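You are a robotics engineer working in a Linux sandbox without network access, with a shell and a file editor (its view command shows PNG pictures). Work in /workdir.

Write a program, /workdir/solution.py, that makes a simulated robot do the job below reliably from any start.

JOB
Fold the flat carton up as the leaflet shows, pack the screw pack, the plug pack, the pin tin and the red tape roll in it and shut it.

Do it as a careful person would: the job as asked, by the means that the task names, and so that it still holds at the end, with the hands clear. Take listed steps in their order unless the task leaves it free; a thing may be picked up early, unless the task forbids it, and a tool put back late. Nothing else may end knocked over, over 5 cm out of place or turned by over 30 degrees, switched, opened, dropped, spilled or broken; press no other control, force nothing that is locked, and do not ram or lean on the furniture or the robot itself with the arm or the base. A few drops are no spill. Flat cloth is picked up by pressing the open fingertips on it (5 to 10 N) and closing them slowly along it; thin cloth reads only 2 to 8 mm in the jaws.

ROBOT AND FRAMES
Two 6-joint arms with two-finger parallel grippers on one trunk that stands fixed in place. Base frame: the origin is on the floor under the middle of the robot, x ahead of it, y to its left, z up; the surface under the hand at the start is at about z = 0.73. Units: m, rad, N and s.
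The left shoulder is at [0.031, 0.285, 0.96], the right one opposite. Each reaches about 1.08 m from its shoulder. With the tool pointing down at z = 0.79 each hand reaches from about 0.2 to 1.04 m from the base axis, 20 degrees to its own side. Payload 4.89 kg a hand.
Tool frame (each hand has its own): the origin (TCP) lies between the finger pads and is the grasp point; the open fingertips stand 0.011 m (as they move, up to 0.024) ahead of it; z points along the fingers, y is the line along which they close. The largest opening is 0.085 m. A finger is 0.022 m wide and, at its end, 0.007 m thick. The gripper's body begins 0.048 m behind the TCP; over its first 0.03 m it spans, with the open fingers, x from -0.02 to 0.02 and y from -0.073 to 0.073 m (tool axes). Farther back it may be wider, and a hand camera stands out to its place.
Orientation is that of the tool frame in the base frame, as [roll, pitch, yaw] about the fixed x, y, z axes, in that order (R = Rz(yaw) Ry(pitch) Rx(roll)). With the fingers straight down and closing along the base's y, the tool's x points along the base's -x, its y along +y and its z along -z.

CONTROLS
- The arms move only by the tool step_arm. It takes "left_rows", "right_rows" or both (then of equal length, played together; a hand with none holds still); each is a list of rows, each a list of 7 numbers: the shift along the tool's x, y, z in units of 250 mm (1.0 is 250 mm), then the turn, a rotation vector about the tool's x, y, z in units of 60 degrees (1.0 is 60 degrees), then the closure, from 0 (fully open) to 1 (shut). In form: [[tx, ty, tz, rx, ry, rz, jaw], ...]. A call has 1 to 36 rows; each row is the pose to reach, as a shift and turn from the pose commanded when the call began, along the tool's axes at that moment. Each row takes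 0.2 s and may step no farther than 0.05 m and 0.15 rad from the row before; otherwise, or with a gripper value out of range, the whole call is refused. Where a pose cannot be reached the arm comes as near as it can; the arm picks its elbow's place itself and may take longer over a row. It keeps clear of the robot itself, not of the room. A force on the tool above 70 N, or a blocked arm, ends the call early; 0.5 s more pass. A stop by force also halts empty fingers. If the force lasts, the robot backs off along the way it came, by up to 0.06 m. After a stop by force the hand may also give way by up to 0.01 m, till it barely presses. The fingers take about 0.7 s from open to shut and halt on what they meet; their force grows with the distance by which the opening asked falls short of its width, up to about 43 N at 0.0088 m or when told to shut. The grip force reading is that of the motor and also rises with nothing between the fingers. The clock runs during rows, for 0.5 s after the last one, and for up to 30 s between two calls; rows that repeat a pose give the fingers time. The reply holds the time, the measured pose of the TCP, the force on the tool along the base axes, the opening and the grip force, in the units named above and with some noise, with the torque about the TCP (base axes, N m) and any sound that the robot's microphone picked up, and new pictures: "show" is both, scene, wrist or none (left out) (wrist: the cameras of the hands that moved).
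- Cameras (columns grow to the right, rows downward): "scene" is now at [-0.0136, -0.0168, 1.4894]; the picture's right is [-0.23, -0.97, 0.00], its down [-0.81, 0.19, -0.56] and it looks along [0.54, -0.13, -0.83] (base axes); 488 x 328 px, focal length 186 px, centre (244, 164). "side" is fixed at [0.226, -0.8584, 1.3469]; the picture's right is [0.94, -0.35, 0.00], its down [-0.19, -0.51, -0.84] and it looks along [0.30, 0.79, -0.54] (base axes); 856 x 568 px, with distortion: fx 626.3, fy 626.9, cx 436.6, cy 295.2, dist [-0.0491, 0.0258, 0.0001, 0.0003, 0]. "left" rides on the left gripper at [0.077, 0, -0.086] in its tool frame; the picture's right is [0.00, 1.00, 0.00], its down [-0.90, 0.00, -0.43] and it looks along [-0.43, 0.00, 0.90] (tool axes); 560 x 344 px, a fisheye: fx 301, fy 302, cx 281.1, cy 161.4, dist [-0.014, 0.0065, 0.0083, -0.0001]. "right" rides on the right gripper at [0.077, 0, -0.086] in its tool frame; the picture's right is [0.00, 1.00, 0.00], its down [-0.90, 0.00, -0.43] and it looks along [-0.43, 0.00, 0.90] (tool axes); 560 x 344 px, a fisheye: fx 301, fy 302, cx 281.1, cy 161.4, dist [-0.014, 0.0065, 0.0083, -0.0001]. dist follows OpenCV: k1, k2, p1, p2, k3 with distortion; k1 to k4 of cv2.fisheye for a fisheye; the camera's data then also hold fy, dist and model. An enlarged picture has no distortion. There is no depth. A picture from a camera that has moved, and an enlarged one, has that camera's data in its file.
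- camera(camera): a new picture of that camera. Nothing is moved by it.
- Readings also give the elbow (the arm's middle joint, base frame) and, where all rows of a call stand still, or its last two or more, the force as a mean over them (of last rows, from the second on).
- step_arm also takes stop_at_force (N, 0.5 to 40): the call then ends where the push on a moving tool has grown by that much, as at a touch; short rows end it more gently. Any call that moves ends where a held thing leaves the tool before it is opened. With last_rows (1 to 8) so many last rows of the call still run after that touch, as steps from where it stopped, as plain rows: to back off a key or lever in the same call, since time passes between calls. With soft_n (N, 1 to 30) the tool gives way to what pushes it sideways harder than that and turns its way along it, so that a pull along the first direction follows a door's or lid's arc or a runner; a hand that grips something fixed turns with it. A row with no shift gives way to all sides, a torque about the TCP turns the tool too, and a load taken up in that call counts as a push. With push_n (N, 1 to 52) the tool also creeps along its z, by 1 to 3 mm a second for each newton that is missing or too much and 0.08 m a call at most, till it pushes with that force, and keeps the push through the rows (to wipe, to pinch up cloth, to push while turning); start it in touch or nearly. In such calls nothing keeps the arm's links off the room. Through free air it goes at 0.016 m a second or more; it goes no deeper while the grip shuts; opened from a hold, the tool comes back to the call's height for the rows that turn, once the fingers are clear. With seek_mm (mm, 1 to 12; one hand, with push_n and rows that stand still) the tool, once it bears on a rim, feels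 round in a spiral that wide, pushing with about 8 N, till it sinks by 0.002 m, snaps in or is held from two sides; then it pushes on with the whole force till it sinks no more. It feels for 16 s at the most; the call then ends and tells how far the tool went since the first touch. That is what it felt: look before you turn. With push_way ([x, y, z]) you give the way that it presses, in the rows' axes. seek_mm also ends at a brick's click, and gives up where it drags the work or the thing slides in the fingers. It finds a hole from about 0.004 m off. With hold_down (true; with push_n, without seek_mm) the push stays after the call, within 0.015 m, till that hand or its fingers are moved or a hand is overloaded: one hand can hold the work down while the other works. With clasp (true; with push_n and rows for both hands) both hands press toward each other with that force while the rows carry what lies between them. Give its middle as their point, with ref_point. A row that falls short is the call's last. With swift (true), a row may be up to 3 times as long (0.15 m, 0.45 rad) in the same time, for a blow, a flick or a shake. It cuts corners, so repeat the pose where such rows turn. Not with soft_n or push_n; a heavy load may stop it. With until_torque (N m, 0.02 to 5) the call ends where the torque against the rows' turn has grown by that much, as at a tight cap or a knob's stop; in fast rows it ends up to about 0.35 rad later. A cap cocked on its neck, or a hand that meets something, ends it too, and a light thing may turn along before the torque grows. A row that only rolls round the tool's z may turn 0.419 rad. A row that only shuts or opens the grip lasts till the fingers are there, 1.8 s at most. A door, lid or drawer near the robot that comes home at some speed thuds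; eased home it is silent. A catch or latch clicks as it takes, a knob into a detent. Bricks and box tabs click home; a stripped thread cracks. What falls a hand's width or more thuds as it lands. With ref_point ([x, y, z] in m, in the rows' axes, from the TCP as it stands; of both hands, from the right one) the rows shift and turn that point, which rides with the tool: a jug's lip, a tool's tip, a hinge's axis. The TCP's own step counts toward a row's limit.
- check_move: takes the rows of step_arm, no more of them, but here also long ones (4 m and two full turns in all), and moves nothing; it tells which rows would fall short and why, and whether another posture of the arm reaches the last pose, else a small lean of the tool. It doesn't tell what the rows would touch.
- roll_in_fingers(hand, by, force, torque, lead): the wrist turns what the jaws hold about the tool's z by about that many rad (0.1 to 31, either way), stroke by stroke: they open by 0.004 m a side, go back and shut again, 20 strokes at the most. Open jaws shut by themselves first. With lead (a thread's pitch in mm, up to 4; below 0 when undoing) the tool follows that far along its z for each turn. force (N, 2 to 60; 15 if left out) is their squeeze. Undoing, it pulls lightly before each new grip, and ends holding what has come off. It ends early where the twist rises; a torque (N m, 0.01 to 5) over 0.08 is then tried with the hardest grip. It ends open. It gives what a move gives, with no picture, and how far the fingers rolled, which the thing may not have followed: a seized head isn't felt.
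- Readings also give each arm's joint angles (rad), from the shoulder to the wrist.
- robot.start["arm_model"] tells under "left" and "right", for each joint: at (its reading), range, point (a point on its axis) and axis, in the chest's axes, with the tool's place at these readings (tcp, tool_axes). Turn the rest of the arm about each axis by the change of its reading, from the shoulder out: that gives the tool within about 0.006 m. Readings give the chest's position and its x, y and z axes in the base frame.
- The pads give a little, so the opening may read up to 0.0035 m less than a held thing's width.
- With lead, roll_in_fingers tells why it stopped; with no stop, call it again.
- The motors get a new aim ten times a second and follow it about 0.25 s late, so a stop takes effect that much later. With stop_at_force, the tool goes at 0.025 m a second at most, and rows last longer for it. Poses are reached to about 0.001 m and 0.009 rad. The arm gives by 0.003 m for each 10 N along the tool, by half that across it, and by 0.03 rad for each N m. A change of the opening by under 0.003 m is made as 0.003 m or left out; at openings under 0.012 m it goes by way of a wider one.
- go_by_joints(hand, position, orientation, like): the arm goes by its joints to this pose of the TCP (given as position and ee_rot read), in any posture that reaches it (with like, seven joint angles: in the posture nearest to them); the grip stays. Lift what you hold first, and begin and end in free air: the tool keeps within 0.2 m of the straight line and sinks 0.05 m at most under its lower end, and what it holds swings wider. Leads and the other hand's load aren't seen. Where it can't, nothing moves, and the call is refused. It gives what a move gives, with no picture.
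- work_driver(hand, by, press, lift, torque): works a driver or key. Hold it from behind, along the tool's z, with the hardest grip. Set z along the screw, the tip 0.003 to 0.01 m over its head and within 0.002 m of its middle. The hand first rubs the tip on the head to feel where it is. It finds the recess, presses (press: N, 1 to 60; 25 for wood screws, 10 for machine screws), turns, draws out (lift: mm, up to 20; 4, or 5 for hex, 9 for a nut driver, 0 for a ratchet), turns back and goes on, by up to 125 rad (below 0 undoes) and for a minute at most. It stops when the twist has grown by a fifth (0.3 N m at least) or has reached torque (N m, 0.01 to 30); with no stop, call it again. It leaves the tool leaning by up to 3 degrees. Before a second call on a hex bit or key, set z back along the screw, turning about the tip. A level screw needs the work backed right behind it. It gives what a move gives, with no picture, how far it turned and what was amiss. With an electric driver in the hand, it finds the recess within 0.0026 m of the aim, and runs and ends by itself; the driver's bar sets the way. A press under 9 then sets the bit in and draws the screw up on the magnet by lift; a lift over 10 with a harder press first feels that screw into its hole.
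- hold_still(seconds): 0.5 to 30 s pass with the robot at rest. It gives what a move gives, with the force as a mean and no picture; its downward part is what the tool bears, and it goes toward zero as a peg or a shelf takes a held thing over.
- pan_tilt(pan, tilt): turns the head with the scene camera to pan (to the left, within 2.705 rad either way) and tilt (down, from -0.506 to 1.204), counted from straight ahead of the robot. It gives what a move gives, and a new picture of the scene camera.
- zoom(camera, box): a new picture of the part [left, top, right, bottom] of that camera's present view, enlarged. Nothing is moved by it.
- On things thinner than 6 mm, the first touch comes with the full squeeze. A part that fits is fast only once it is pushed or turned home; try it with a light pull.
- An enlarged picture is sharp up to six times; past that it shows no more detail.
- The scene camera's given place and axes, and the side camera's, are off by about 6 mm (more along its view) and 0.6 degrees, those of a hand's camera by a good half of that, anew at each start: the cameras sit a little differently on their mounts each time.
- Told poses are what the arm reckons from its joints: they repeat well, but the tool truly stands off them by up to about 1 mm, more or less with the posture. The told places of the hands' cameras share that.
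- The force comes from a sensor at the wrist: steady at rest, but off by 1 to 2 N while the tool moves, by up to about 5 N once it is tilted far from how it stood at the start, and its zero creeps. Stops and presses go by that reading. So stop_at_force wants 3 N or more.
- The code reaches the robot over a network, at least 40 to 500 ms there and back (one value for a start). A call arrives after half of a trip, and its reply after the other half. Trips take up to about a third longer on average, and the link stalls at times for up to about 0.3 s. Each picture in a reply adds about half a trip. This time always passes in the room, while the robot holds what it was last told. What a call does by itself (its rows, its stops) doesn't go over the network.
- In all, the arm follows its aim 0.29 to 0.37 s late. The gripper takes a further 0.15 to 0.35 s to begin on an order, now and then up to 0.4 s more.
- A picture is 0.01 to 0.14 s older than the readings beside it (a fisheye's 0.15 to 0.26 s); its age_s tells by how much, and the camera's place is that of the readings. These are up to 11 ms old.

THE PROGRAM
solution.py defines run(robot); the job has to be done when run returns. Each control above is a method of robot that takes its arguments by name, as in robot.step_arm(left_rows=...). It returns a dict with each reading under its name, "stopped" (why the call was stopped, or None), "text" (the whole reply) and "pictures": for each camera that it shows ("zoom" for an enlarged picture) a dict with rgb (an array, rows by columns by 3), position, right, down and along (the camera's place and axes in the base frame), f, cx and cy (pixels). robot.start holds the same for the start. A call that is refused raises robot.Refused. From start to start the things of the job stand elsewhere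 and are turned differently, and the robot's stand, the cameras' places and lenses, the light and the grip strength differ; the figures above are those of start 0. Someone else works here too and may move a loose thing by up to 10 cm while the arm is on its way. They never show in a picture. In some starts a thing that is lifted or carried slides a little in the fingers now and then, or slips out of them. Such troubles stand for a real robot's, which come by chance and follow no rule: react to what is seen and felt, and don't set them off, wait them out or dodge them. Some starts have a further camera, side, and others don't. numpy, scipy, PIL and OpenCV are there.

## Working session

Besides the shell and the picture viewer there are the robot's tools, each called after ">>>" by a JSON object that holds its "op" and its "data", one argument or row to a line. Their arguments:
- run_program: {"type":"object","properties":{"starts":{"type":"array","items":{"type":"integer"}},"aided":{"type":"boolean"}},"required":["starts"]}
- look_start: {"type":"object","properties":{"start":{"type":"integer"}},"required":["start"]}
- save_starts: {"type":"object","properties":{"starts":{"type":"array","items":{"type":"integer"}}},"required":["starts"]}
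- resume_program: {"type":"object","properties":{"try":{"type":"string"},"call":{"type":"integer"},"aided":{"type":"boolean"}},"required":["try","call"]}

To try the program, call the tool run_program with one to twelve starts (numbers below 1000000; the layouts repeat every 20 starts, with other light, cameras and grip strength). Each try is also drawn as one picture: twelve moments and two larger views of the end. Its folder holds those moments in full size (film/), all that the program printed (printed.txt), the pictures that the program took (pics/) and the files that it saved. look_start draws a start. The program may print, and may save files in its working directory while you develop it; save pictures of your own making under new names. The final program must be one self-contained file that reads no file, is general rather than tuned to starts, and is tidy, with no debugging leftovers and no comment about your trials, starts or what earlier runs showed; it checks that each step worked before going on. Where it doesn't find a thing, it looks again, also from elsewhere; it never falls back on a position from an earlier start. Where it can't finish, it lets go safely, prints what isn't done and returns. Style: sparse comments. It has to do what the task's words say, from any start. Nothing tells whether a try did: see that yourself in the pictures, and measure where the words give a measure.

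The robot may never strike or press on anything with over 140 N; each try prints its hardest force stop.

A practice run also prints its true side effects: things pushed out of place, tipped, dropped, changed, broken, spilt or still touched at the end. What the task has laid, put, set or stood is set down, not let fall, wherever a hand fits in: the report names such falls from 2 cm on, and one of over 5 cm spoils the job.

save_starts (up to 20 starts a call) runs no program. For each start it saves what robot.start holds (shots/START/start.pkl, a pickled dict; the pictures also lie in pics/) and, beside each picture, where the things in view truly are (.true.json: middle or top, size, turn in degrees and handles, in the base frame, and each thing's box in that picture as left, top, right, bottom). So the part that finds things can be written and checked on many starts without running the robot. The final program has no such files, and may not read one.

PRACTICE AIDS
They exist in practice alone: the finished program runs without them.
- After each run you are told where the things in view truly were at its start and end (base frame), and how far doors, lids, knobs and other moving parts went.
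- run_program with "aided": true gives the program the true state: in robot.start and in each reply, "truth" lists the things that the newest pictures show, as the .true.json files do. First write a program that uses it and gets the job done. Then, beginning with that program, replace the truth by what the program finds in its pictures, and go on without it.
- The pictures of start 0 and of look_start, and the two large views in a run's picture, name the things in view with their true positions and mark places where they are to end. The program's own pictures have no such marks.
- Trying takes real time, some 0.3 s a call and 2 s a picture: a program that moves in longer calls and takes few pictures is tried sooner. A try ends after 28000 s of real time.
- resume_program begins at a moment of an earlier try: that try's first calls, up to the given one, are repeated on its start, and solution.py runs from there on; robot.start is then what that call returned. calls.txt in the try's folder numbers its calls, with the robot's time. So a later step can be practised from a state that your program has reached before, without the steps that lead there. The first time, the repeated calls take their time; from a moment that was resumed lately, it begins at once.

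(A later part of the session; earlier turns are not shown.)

View /workdir/pics/m.png

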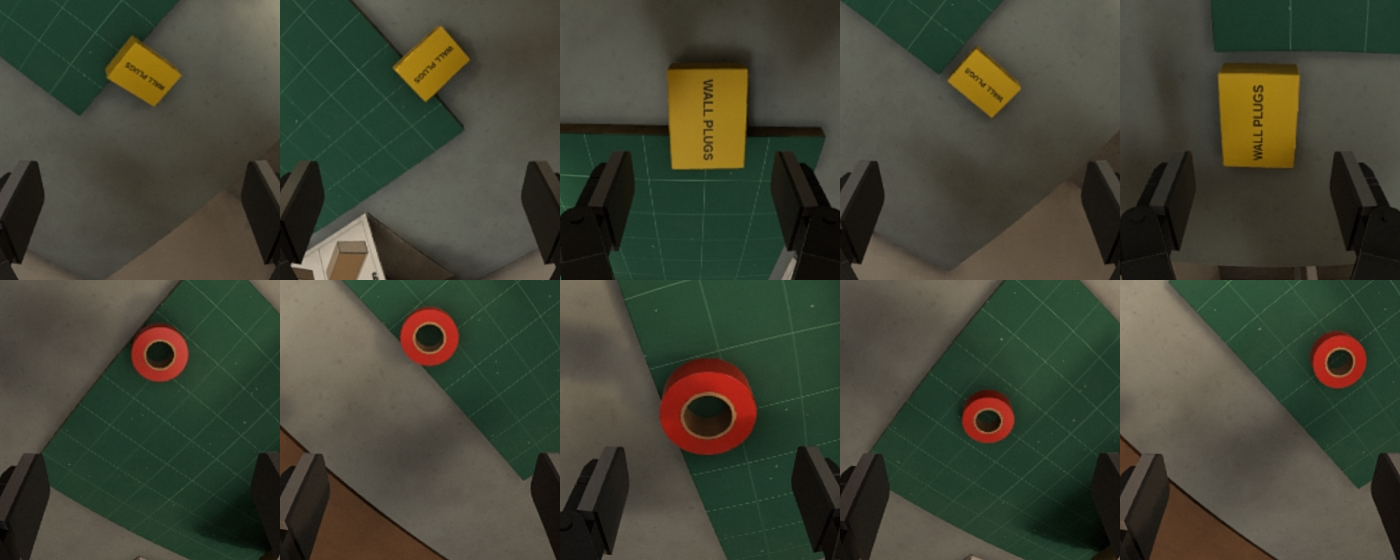

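>>> {"op": "run_program", "data": {
  "starts": [173,174,175,176,177,178]
}}

```text
start 173: the program ran to its end; ended at 754 s after 250 calls; force stops 0; side effects: none; picture: runs/074_start173/film.png
truly, at the start (base frame, m): flat carton middle [0.457, 0.064, 0.743], turned 179.0 degrees; screw pack middle [0.607, 0.357, 0.752], turned 15.0 degrees; flat carton inside top [0.457, 0.062, 0.745], turned 179.0 degrees; plug pack middle [0.486, 0.356, 0.752], turned 134.0 degrees; pin tin middle [0.566, -0.425, 0.747], turned -158.0 degrees; red tape roll middle [0.491, -0.37, 0.751], turned 164.0 degrees; flat carton left front ear middle [0.571, 0.166, 0.743], turned to -0.0 degrees (shut 90.0, open 0.0); flat carton inner wall middle [0.461, 0.224, 0.743], turned to 0.0 degrees (shut 90.0, open 0.0); flat carton wall top middle [0.46, 0.196, 0.743], turned to 0.0 degrees (shut 90.0, open 0.0); flat carton front wall middle [0.459, 0.168, 0.743], turned to -0.0 degrees (shut 90.0, open 0.0); flat carton left lid wing middle [0.553, -0.145, 0.743], turned to 0.0 degrees (shut 90.0, open 0.0); flat carton left side middle [0.569, 0.061, 0.743], turned to 0.0 degrees (shut 90.0, open 0.0); flat carton lid flap middle [0.45, -0.234, 0.743], turned to 0.0 degrees (shut 90.0, open 0.0); flat carton lid middle [0.452, -0.139, 0.743], turned to 0.0 degrees (shut 90.0, open 0.0); flat carton leaflet middle [0.764, -0.077, 0.863], turned -90.0 degrees; flat carton left back ear middle [0.566, -0.043, 0.743], turned to 0.0 degrees (shut 90.0, open 0.0)
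truly, at the end (base frame, m): flat carton middle [0.458, 0.061, 0.743], turned 179.0 degrees; screw pack middle [0.496, 0.088, 0.755], turned -91.0 degrees; flat carton inside top [0.458, 0.059, 0.745], turned 179.0 degrees; plug pack middle [0.421, 0.029, 0.755], turned 89.0 degrees; pin tin middle [0.49, 0.029, 0.754], turned -145.0 degrees; red tape roll middle [0.428, 0.09, 0.754], turned -122.0 degrees; flat carton wall top middle [0.459, 0.137, 0.794], turned to 90.4 degrees (shut 90.0, open 0.0); flat carton back wall middle [0.457, -0.019, 0.769], turned to 87.6 degrees (shut 90.0, open 0.0); flat carton front wall middle [0.459, 0.14, 0.769], turned to 89.4 degrees (shut 90.0, open 0.0); flat carton right front ear middle [0.402, 0.138, 0.768], turned to 89.6 degrees (shut 90.0, open 0.0); flat carton right back ear middle [0.398, -0.014, 0.768], turned to 89.5 degrees (shut 90.0, open 0.0); flat carton inner wall middle [0.459, 0.133, 0.769], turned to 88.8 degrees (shut 90.0, open 0.0); flat carton left back ear middle [0.515, -0.016, 0.768], turned to 89.5 degrees (shut 90.0, open 0.0); flat carton lid flap middle [0.459, 0.129, 0.769], turned to 85.9 degrees (shut 90.0, open 0.0); flat carton left front ear middle [0.516, 0.136, 0.768], turned to 89.6 degrees (shut 90.0, open 0.0); flat carton board middle [0.465, -0.008, 0.736], turned -91.0 degrees
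truly, parts that move: flat carton left front ear turns from 90 (shut) to 0 (open) degrees: -0 at the start, -70.6 to 159.3 on the way, 89.6 at the end; flat carton inner wall turns from 90 (shut) to 0 (open) degrees: 0 at the start, 0 to 111.4 on the way, 88.8 at the end; flat carton wall top turns from 90 (shut) to 0 (open) degrees: 0 at the start, 0 to 98.4 on the way, 90.4 at the end; flat carton front wall turns from 90 (shut) to 0 (open) degrees: -0 at the start, -0 to 90.7 on the way, 89.4 at the end; flat carton left lid wing turns from 90 (shut) to 0 (open) degrees: 0 at the start, 0 to 168.2 on the way, 99.1 at the end; flat carton left side turns from 90 (shut) to 0 (open) degrees: 0 at the start, 0 to 158.4 on the way, 90.6 at the end; flat carton lid flap turns from 90 (shut) to 0 (open) degrees: 0 at the start, -1.2 to 116 on the way, 85.9 at the end; flat carton lid turns from 90 (shut) to 0 (open) degrees: 0 at the start, -1 to 93.8 on the way, 93.8 at the end
The carton is folded, packed and shut.

start 174: the program ran to its end; ended at 804 s after 286 calls; force stops 0; side effects: none; picture: runs/074_start174/film.png
truly, at the start (base frame, m): flat carton middle [0.505, 0.095, 0.743], turned 180.0 degrees; screw pack middle [0.585, 0.417, 0.752], turned -118.0 degrees; flat carton inside top [0.505, 0.094, 0.745], turned 180.0 degrees; plug pack middle [0.442, 0.345, 0.752], turned -62.0 degrees; pin tin middle [0.521, -0.392, 0.747], turned 87.0 degrees; red tape roll middle [0.498, -0.264, 0.751], turned -34.0 degrees; flat carton lid middle [0.504, -0.108, 0.743], turned to 0.0 degrees (shut 90.0, open 0.0); flat carton left lid wing middle [0.605, -0.112, 0.743], turned to 0.0 degrees (shut 90.0, open 0.0); flat carton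 lid flap middle [0.503, -0.202, 0.743], turned to 0.0 degrees (shut 90.0, open 0.0); flat carton inner wall middle [0.506, 0.256, 0.743], turned to 0.0 degrees (shut 90.0, open 0.0); flat carton back wall middle [0.504, -0.009, 0.743], turned to -0.0 degrees (shut 90.0, open 0.0); flat carton wall top middle [0.506, 0.228, 0.743], turned to -0.0 degrees (shut 90.0, open 0.0); flat carton left back ear middle [0.616, -0.009, 0.743], turned to 0.0 degrees (shut 90.0, open 0.0); flat carton left front ear middle [0.617, 0.2, 0.743], turned to -0.0 degrees (shut 90.0, open 0.0); flat carton front wall middle [0.506, 0.2, 0.743], turned to -0.0 degrees (shut 90.0, open 0.0); flat carton right lid wing middle [0.403, -0.11, 0.743], turned to 0.0 degrees (shut 90.0, open 0.0)
truly, at the end (base frame, m): flat carton middle [0.507, 0.098, 0.743], turned 179.0 degrees; screw pack middle [0.545, 0.128, 0.755], turned 88.0 degrees; flat carton inside top [0.507, 0.096, 0.745], turned 179.0 degrees; plug pack middle [0.47, 0.067, 0.755], turned -91.0 degrees; pin tin middle [0.538, 0.066, 0.754], turned -124.0 degrees; red tape roll middle [0.477, 0.128, 0.754], turned -35.0 degrees; flat carton wall top middle [0.509, 0.174, 0.794], turned to 89.2 degrees (shut 90.0, open 0.0); flat carton right front ear middle [0.452, 0.175, 0.768], turned to 89.6 degrees (shut 90.0, open 0.0); flat carton back wall middle [0.505, 0.018, 0.769], turned to 87.6 degrees (shut 90.0, open 0.0); flat carton right back ear middle [0.447, 0.023, 0.768], turned to 89.5 degrees (shut 90.0, open 0.0); flat carton front wall middle [0.509, 0.177, 0.769], turned to 89.4 degrees (shut 90.0, open 0.0); flat carton inner wall middle [0.509, 0.17, 0.769], turned to 89.9 degrees (shut 90.0, open 0.0); flat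 carton lid flap middle [0.508, 0.165, 0.767], turned to 85.0 degrees (shut 90.0, open 0.0); flat carton left back ear middle [0.563, 0.02, 0.768], turned to 89.5 degrees (shut 90.0, open 0.0); flat carton left front ear middle [0.566, 0.172, 0.768], turned to 89.6 degrees (shut 90.0, open 0.0); flat carton board middle [0.515, 0.024, 0.736], turned -90.0 degrees
truly, parts that move: flat carton lid turns from 90 (shut) to 0 (open) degrees: 0 at the start, -1 to 94.7 on the way, 94.7 at the end; flat carton left lid wing turns from 90 (shut) to 0 (open) degrees: 0 at the start, 0 to 166.8 on the way, 98 at the end; flat carton lid flap turns from 90 (shut) to 0 (open) degrees: 0 at the start, -4.3 to 113.2 on the way, 85 at the end; flat carton inner wall turns from 90 (shut) to 0 (open) degrees: 0 at the start, 0 to 109.2 on the way, 89.9 at the end; flat carton back wall turns from 90 (shut) to 0 (open) degrees: -0 at the start, -0 to 90.6 on the way, 87.6 at the end; flat carton wall top turns from 90 (shut) to 0 (open) degrees: -0 at the start, -0 to 98.4 on the way, 89.2 at the end; flat carton left back ear turns from 90 (shut) to 0 (open) degrees: 0 at the start, -70.8 to 159.9 on the way, 89.5 at the end; flat carton left front ear turns from 90 (shut) to 0 (open) degrees: -0 at the start, -70.8 to 157.9 on the way, 89.6 at the end
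Trying again: the red tape roll has moved
The carton is folded, packed and shut.

start 175: the program ran to its end; ended at 713 s after 251 calls; force stops 0; side effects: none; picture: runs/074_start175/film.png
truly, at the start (base frame, m): flat carton middle [0.597, 0.134, 0.743], turned -177.0 degrees; screw pack middle [0.729, 0.353, 0.752], turned -53.0 degrees; flat carton inside top [0.597, 0.133, 0.745], turned -177.0 degrees; plug pack middle [0.631, 0.424, 0.752], turned -12.0 degrees; pin tin middle [0.78, -0.242, 0.751], turned 40.0 degrees; red tape roll middle [0.658, -0.244, 0.751], turned -81.0 degrees; flat carton right lid wing middle [0.505, -0.077, 0.743], turned to 0.0 degrees (shut 90.0, open 0.0); flat carton lid middle [0.606, -0.069, 0.743], turned to 0.0 degrees (shut 90.0, open 0.0); flat carton lid flap middle [0.611, -0.163, 0.743], turned to 0.0 degrees (shut 90.0, open 0.0); flat carton back wall middle [0.602, 0.03, 0.743], turned to -0.0 degrees (shut 90.0, open 0.0); flat carton right back ear middle [0.49, 0.026, 0.743], turned to 0.0 degrees (shut 90.0, open 0.0); flat carton inner wall middle [0.589, 0.295, 0.743], turned to 0.0 degrees (shut 90.0, open 0.0); flat carton left lid wing middle [0.707, -0.067, 0.743], turned to 0.0 degrees (shut 90.0, open 0.0); flat carton wall top middle [0.591, 0.267, 0.743], turned to 0.0 degrees (shut 90.0, open 0.0); flat carton board middle [0.61, 0.063, 0.736], turned -87.0 degrees; flat carton front wall middle [0.592, 0.238, 0.743], turned to -0.0 degrees (shut 90.0, open 0.0)
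truly, at the end (base frame, m): flat carton middle [0.598, 0.133, 0.743], turned -178.0 degrees; screw pack middle [0.634, 0.163, 0.755], turned -88.0 degrees; flat carton inside top [0.598, 0.131, 0.745], turned -178.0 degrees; plug pack middle [0.562, 0.098, 0.755], turned -88.0 degrees; pin tin middle [0.631, 0.101, 0.754], turned 131.0 degrees; red tape roll middle [0.567, 0.16, 0.754], turned 11.0 degrees; flat carton right back ear middle [0.542, 0.055, 0.768], turned to 89.5 degrees (shut 90.0, open 0.0); flat carton right front ear middle [0.538, 0.207, 0.768], turned to 89.6 degrees (shut 90.0, open 0.0); flat carton wall top middle [0.595, 0.209, 0.793], turned to 90.5 degrees (shut 90.0, open 0.0); flat carton front wall middle [0.595, 0.212, 0.769], turned to 89.4 degrees (shut 90.0, open 0.0); flat carton back wall middle [0.6, 0.053, 0.769], turned to 87.6 degrees (shut 90.0, open 0.0); flat carton inner wall middle [0.595, 0.205, 0.769], turned to 88.7 degrees (shut 90.0, open 0.0); flat carton lid flap middle [0.595, 0.2, 0.769], turned to 85.8 degrees (shut 90.0, open 0.0); flat carton left front ear middle [0.652, 0.21, 0.768], turned to 89.6 degrees (shut 90.0, open 0.0); flat carton left back ear middle [0.659, 0.059, 0.768], turned to 89.5 degrees (shut 90.0, open 0.0); flat carton board middle [0.61, 0.063, 0.736], turned -87.0 degrees
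truly, parts that move: flat carton right lid wing turns from 90 (shut) to 0 (open) degrees: 0 at the start, 0 to 169.1 on the way, 99.6 at the end; flat carton lid turns from 90 (shut) to 0 (open) degrees: 0 at the start, -0.9 to 94 on the way, 94 at the end; flat carton lid flap turns from 90 (shut) to 0 (open) degrees: 0 at the start, -2.4 to 113.7 on the way, 85.8 at the end; flat carton back wall turns from 90 (shut) to 0 (open) degrees: -0 at the start, -0 to 90.6 on the way, 87.6 at the end; flat carton right back ear turns from 90 (shut) to 0 (open) degrees: 0 at the start, -71.5 to 157.7 on the way, 89.5 at the end; flat carton inner wall turns from 90 (shut) to 0 (open) degrees: 0 at the start, 0 to 111.6 on the way, 88.7 at the end; flat carton left lid wing turns from 90 (shut) to 0 (open) degrees: 0 at the start, 0 to 170.2 on the way, 100 at the end; flat carton wall top turns from 90 (shut) to 0 (open) degrees: 0 at the start, 0 to 98.4 on the way, 90.5 at the end
The carton is folded, packed and shut.

start 176: the program ran to its end; ended at 716 s after 257 calls; force stops 0; side effects: none; picture: runs/074_start176/film.png
truly, at the start (base frame, m): flat carton middle [0.521, 0.135, 0.743], turned -174.0 degrees; screw pack middle [0.43, 0.398, 0.752], turned 161.0 degrees; flat carton inside top [0.522, 0.133, 0.745], turned -174.0 degrees; plug pack middle [0.604, 0.384, 0.752], turned -118.0 degrees; pin tin middle [0.687, -0.279, 0.749], turned 142.0 degrees; red tape roll middle [0.495, -0.289, 0.751], turned 18.0 degrees; flat carton inner wall middle [0.504, 0.294, 0.743], turned to 0.0 degrees (shut 90.0, open 0.0); flat carton wall top middle [0.507, 0.267, 0.743], turned to -0.0 degrees (shut 90.0, open 0.0); flat carton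 front wall middle [0.51, 0.238, 0.743], turned to -0.0 degrees (shut 90.0, open 0.0); flat carton left front ear middle [0.621, 0.251, 0.743], turned to -0.0 degrees (shut 90.0, open 0.0); flat carton right front ear middle [0.399, 0.227, 0.743], turned to -0.0 degrees (shut 90.0, open 0.0); flat carton lid flap middle [0.554, -0.161, 0.743], turned to 0.0 degrees (shut 90.0, open 0.0); flat carton left side middle [0.632, 0.147, 0.743], turned to 0.0 degrees (shut 90.0, open 0.0); flat carton lid middle [0.544, -0.067, 0.743], turned to 0.0 degrees (shut 90.0, open 0.0); flat carton left lid wing middle [0.645, -0.059, 0.743], turned to 0.0 degrees (shut 90.0, open 0.0); flat carton leaflet middle [0.798, -0.011, 0.863], turned -90.0 degrees
truly, at the end (base frame, m): flat carton middle [0.523, 0.135, 0.743], turned -173.0 degrees; screw pack middle [0.556, 0.168, 0.755], turned 97.0 degrees; flat carton inside top [0.523, 0.134, 0.745], turned -173.0 degrees; plug pack middle [0.49, 0.099, 0.755], turned 97.0 degrees; pin tin middle [0.558, 0.107, 0.754], turned -117.0 degrees; red tape roll middle [0.489, 0.16, 0.754], turned 116.0 degrees; flat carton wall top middle [0.514, 0.211, 0.793], turned to 90.7 degrees (shut 90.0, open 0.0); flat carton right back ear middle [0.475, 0.053, 0.768], turned to 89.5 degrees (shut 90.0, open 0.0); flat carton board middle [0.504, 0.024, 0.736], turned -87.0 degrees; flat carton front wall middle [0.514, 0.214, 0.769], turned to 89.4 degrees (shut 90.0, open 0.0); flat carton back wall middle [0.533, 0.056, 0.769], turned to 87.6 degrees (shut 90.0, open 0.0); flat carton right front ear middle [0.458, 0.204, 0.768], turned to 89.6 degrees (shut 90.0, open 0.0); flat carton inner wall middle [0.514, 0.207, 0.769], turned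 to 88.5 degrees (shut 90.0, open 0.0); flat carton lid flap middle [0.515, 0.203, 0.767], turned to 85.2 degrees (shut 90.0, open 0.0); flat carton left front ear middle [0.571, 0.218, 0.768], turned to 89.6 degrees (shut 90.0, open 0.0); flat carton left back ear middle [0.59, 0.067, 0.768], turned to 89.5 degrees (shut 90.0, open 0.0)
truly, parts that move: flat carton inner wall turns from 90 (shut) to 0 (open) degrees: 0 at the start, 0 to 109.9 on the way, 88.5 at the end; flat carton wall top turns from 90 (shut) to 0 (open) degrees: -0 at the start, -0 to 98.4 on the way, 90.7 at the end; flat carton front wall turns from 90 (shut) to 0 (open) degrees: -0 at the start, -0 to 91 on the way, 89.4 at the end; flat carton left front ear turns from 90 (shut) to 0 (open) degrees: -0 at the start, -70 to 156.1 on the way, 89.6 at the end; flat carton right front ear turns from 90 (shut) to 0 (open) degrees: -0 at the start, -72.4 to 155.2 on the way, 89.6 at the end; flat carton lid flap turns from 90 (shut) to 0 (open) degrees: 0 at the start, -1.1 to 115.9 on the way, 85.2 at the end; flat carton left side turns from 90 (shut) to 0 (open) degrees: 0 at the start, 0 to 158.2 on the way, 90.5 at the end; flat carton lid turns from 90 (shut) to 0 (open) degrees: 0 at the start, -1 to 94.5 on the way, 94.5 at the end
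The carton is folded, packed and shut.

start 177: the program ran to its end; ended at 732 s after 257 calls; force stops 0; side effects: none; picture: runs/074_start177/film.png
truly, at the start (base frame, m): flat carton middle [0.609, 0.119, 0.743], turned -180.0 degrees; screw pack middle [0.717, 0.422, 0.752], turned 159.0 degrees; flat carton inside top [0.609, 0.117, 0.745], turned -180.0 degrees; plug pack middle [0.563, 0.356, 0.752], turned 11.0 degrees; pin tin middle [0.797, -0.267, 0.746], turned -101.0 degrees; red tape roll middle [0.677, -0.264, 0.751], turned -154.0 degrees; flat carton wall top middle [0.608, 0.252, 0.743], turned to -0.0 degrees (shut 90.0, open 0.0); flat carton inner wall middle [0.608, 0.28, 0.743], turned to 0.0 degrees (shut 90.0, open 0.0); flat carton right front ear middle [0.496, 0.223, 0.743], turned to -0.0 degrees (shut 90.0, open 0.0); flat carton front wall middle [0.608, 0.223, 0.743], turned to -0.0 degrees (shut 90.0, open 0.0); flat carton right side middle [0.497, 0.118, 0.743], turned to 0.0 degrees (shut 90.0, open 0.0); flat carton left front ear middle [0.72, 0.225, 0.743], turned to -0.0 degrees (shut 90.0, open 0.0); flat carton right lid wing middle [0.509, -0.088, 0.743], turned to 0.0 degrees (shut 90.0, open 0.0); flat carton lid flap middle [0.611, -0.179, 0.743], turned to 0.0 degrees (shut 90.0, open 0.0); flat carton lid middle [0.61, -0.084, 0.743], turned to 0.0 degrees (shut 90.0, open 0.0); flat carton left side middle [0.72, 0.12, 0.743], turned to 0.0 degrees (shut 90.0, open 0.0)
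truly, at the end (base frame, m): flat carton middle [0.611, 0.117, 0.743], turned -178.0 degrees; screw pack middle [0.647, 0.146, 0.755], turned 92.0 degrees; flat carton inside top [0.611, 0.115, 0.745], turned -178.0 degrees; plug pack middle [0.575, 0.08, 0.755], turned -88.0 degrees; pin tin middle [0.642, 0.085, 0.754], turned -9.0 degrees; red tape roll middle [0.58, 0.145, 0.754], turned -93.0 degrees; flat carton right back ear middle [0.555, 0.039, 0.768], turned to 89.5 degrees (shut 90.0, open 0.0); flat carton right front ear middle [0.552, 0.191, 0.768], turned to 89.6 degrees (shut 90.0, open 0.0); flat carton wall top middle [0.609, 0.193, 0.793], turned to 90.6 degrees (shut 90.0, open 0.0); flat carton front wall middle [0.609, 0.196, 0.769], turned to 89.4 degrees (shut 90.0, open 0.0); flat carton back wall middle [0.613, 0.037, 0.769], turned to 87.6 degrees (shut 90.0, open 0.0); flat carton inner wall middle [0.609, 0.189, 0.769], turned to 88.6 degrees (shut 90.0, open 0.0); flat carton lid flap middle [0.609, 0.184, 0.767], turned to 85.0 degrees (shut 90.0, open 0.0); flat carton left front ear middle [0.666, 0.194, 0.768], turned to 89.6 degrees (shut 90.0, open 0.0); flat carton board middle [0.619, 0.047, 0.736], turned -90.0 degrees; flat carton right lid wing middle [0.532, 0.11, 0.771], turned to 98.8 degrees (shut 90.0, open 0.0)
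truly, parts that move: flat carton wall top turns from 90 (shut) to 0 (open) degrees: -0 at the start, -0 to 98.4 on the way, 90.6 at the end; flat carton inner wall turns from 90 (shut) to 0 (open) degrees: 0 at the start, 0 to 112.3 on the way, 88.6 at the end; flat carton right front ear turns from 90 (shut) to 0 (open) degrees: -0 at the start, -70.6 to 160.8 on the way, 89.6 at the end; flat carton front wall turns from 90 (shut) to 0 (open) degrees: -0 at the start, -0 to 90.7 on the way, 89.4 at the end; flat carton right side turns from 90 (shut) to 0 (open) degrees: 0 at the start, 0 to 158.4 on the way, 90.6 at the end; flat carton left front ear turns from 90 (shut) to 0 (open) degrees: -0 at the start, -70.4 to 158.7 on the way, 89.6 at the end; flat carton right lid wing turns from 90 (shut) to 0 (open) degrees: 0 at the start, 0 to 168 on the way, 98.8 at the end; flat carton lid flap turns from 90 (shut) to 0 (open) degrees: 0 at the start, -3.2 to 113.5 on the way, 85 at the end
The carton is folded, packed and shut.

start 178: the program ran to its end; ended at 725 s after 254 calls; force stops 0; side effects: none; picture: runs/074_start178/film.png
truly, at the start (base frame, m): flat carton middle [0.504, 0.033, 0.743], turned -179.0 degrees; screw pack middle [0.679, 0.339, 0.749], turned 163.0 degrees; flat carton inside top [0.505, 0.032, 0.745], turned -179.0 degrees; plug pack middle [0.487, 0.374, 0.748], turned 176.0 degrees; pin tin middle [0.689, -0.3, 0.749], turned -137.0 degrees; red tape roll middle [0.46, -0.355, 0.751], turned 24.0 degrees; flat carton left lid wing middle [0.611, -0.17, 0.743], turned to 0.0 degrees (shut 90.0, open 0.0); flat carton lid flap middle [0.512, -0.264, 0.743], turned to 0.0 degrees (shut 90.0,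 open 0.0); flat carton lid middle [0.51, -0.17, 0.743], turned to 0.0 degrees (shut 90.0, open 0.0); flat carton left front ear middle [0.613, 0.141, 0.743], turned to -0.0 degrees (shut 90.0, open 0.0); flat carton inner wall middle [0.5, 0.194, 0.743], turned to 0.0 degrees (shut 90.0, open 0.0); flat carton wall top middle [0.501, 0.166, 0.743], turned to 0.0 degrees (shut 90.0, open 0.0); flat carton front wall middle [0.502, 0.138, 0.743], turned to -0.0 degrees (shut 90.0, open 0.0); flat carton left back ear middle [0.619, -0.067, 0.743], turned to 0.0 degrees (shut 90.0, open 0.0); flat carton back wall middle [0.507, -0.071, 0.743], turned to -0.0 degrees (shut 90.0, open 0.0); flat carton right lid wing middle [0.409, -0.176, 0.743], turned to 0.0 degrees (shut 90.0, open 0.0)
truly, at the end (base frame, m): flat carton middle [0.507, 0.03, 0.743], turned -177.0 degrees; screw pack middle [0.542, 0.06, 0.755], turned 93.0 degrees; flat carton inside top [0.507, 0.029, 0.745], turned -177.0 degrees; plug pack middle [0.471, -0.004, 0.755], turned 93.0 degrees; pin tin middle [0.538, -0.002, 0.754], turned -52.0 degrees; red tape roll middle [0.475, 0.057, 0.754], turned 101.0 degrees; flat carton wall top middle [0.503, 0.106, 0.793], turned to 90.8 degrees (shut 90.0, open 0.0); flat carton right back ear middle [0.452, -0.048, 0.768], turned to 89.5 degrees (shut 90.0, open 0.0); flat carton front wall middle [0.503, 0.11, 0.769], turned to 89.4 degrees (shut 90.0, open 0.0); flat carton right front ear middle [0.446, 0.104, 0.768], turned to 89.6 degrees (shut 90.0, open 0.0); flat carton back wall middle [0.511, -0.05, 0.769], turned to 87.7 degrees (shut 90.0, open 0.0); flat carton inner wall middle [0.504, 0.102, 0.769], turned to 88.4 degrees (shut 90.0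, open 0.0); flat carton lid flap middle [0.504, 0.098, 0.766], turned to 84.8 degrees (shut 90.0, open 0.0); flat carton left front ear middle [0.56, 0.109, 0.768], turned to 89.6 degrees (shut 90.0, open 0.0); flat carton left back ear middle [0.568, -0.043, 0.768], turned to 89.5 degrees (shut 90.0, open 0.0); flat carton board middle [0.516, -0.038, 0.736], turned -89.0 degrees
truly, parts that move: flat carton left lid wing turns from 90 (shut) to 0 (open) degrees: 0 at the start, 0 to 168.8 on the way, 99.1 at the end; flat carton lid flap turns from 90 (shut) to 0 (open) degrees: 0 at the start, -1.1 to 116.2 on the way, 84.8 at the end; flat carton lid turns from 90 (shut) to 0 (open) degrees: 0 at the start, -1 to 94.9 on the way, 94.9 at the end; flat carton left front ear turns from 90 (shut) to 0 (open) degrees: -0 at the start, -72.6 to 157.3 on the way, 89.6 at the end; flat carton inner wall turns from 90 (shut) to 0 (open) degrees: 0 at the start, 0 to 108.6 on the way, 88.4 at the end; flat carton wall top turns from 90 (shut) to 0 (open) degrees: 0 at the start, 0 to 98.4 on the way, 90.8 at the end; flat carton front wall turns from 90 (shut) to 0 (open) degrees: -0 at the start, -0 to 90.7 on the way, 89.4 at the end; flat carton left back ear turns from 90 (shut) to 0 (open) degrees: 0 at the start, -72.5 to 160.2 on the way, 89.5 at the end
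The carton is folded, packed and shut.
```

```bash
cd /workdir && cmp solution.py final_073.py && echo same && wc solution.py && ls runs | tail -5
```

```text
same
 1361  8433 65234 solution.py
074_start174
074_start175
074_start176
074_start177
074_start178
```

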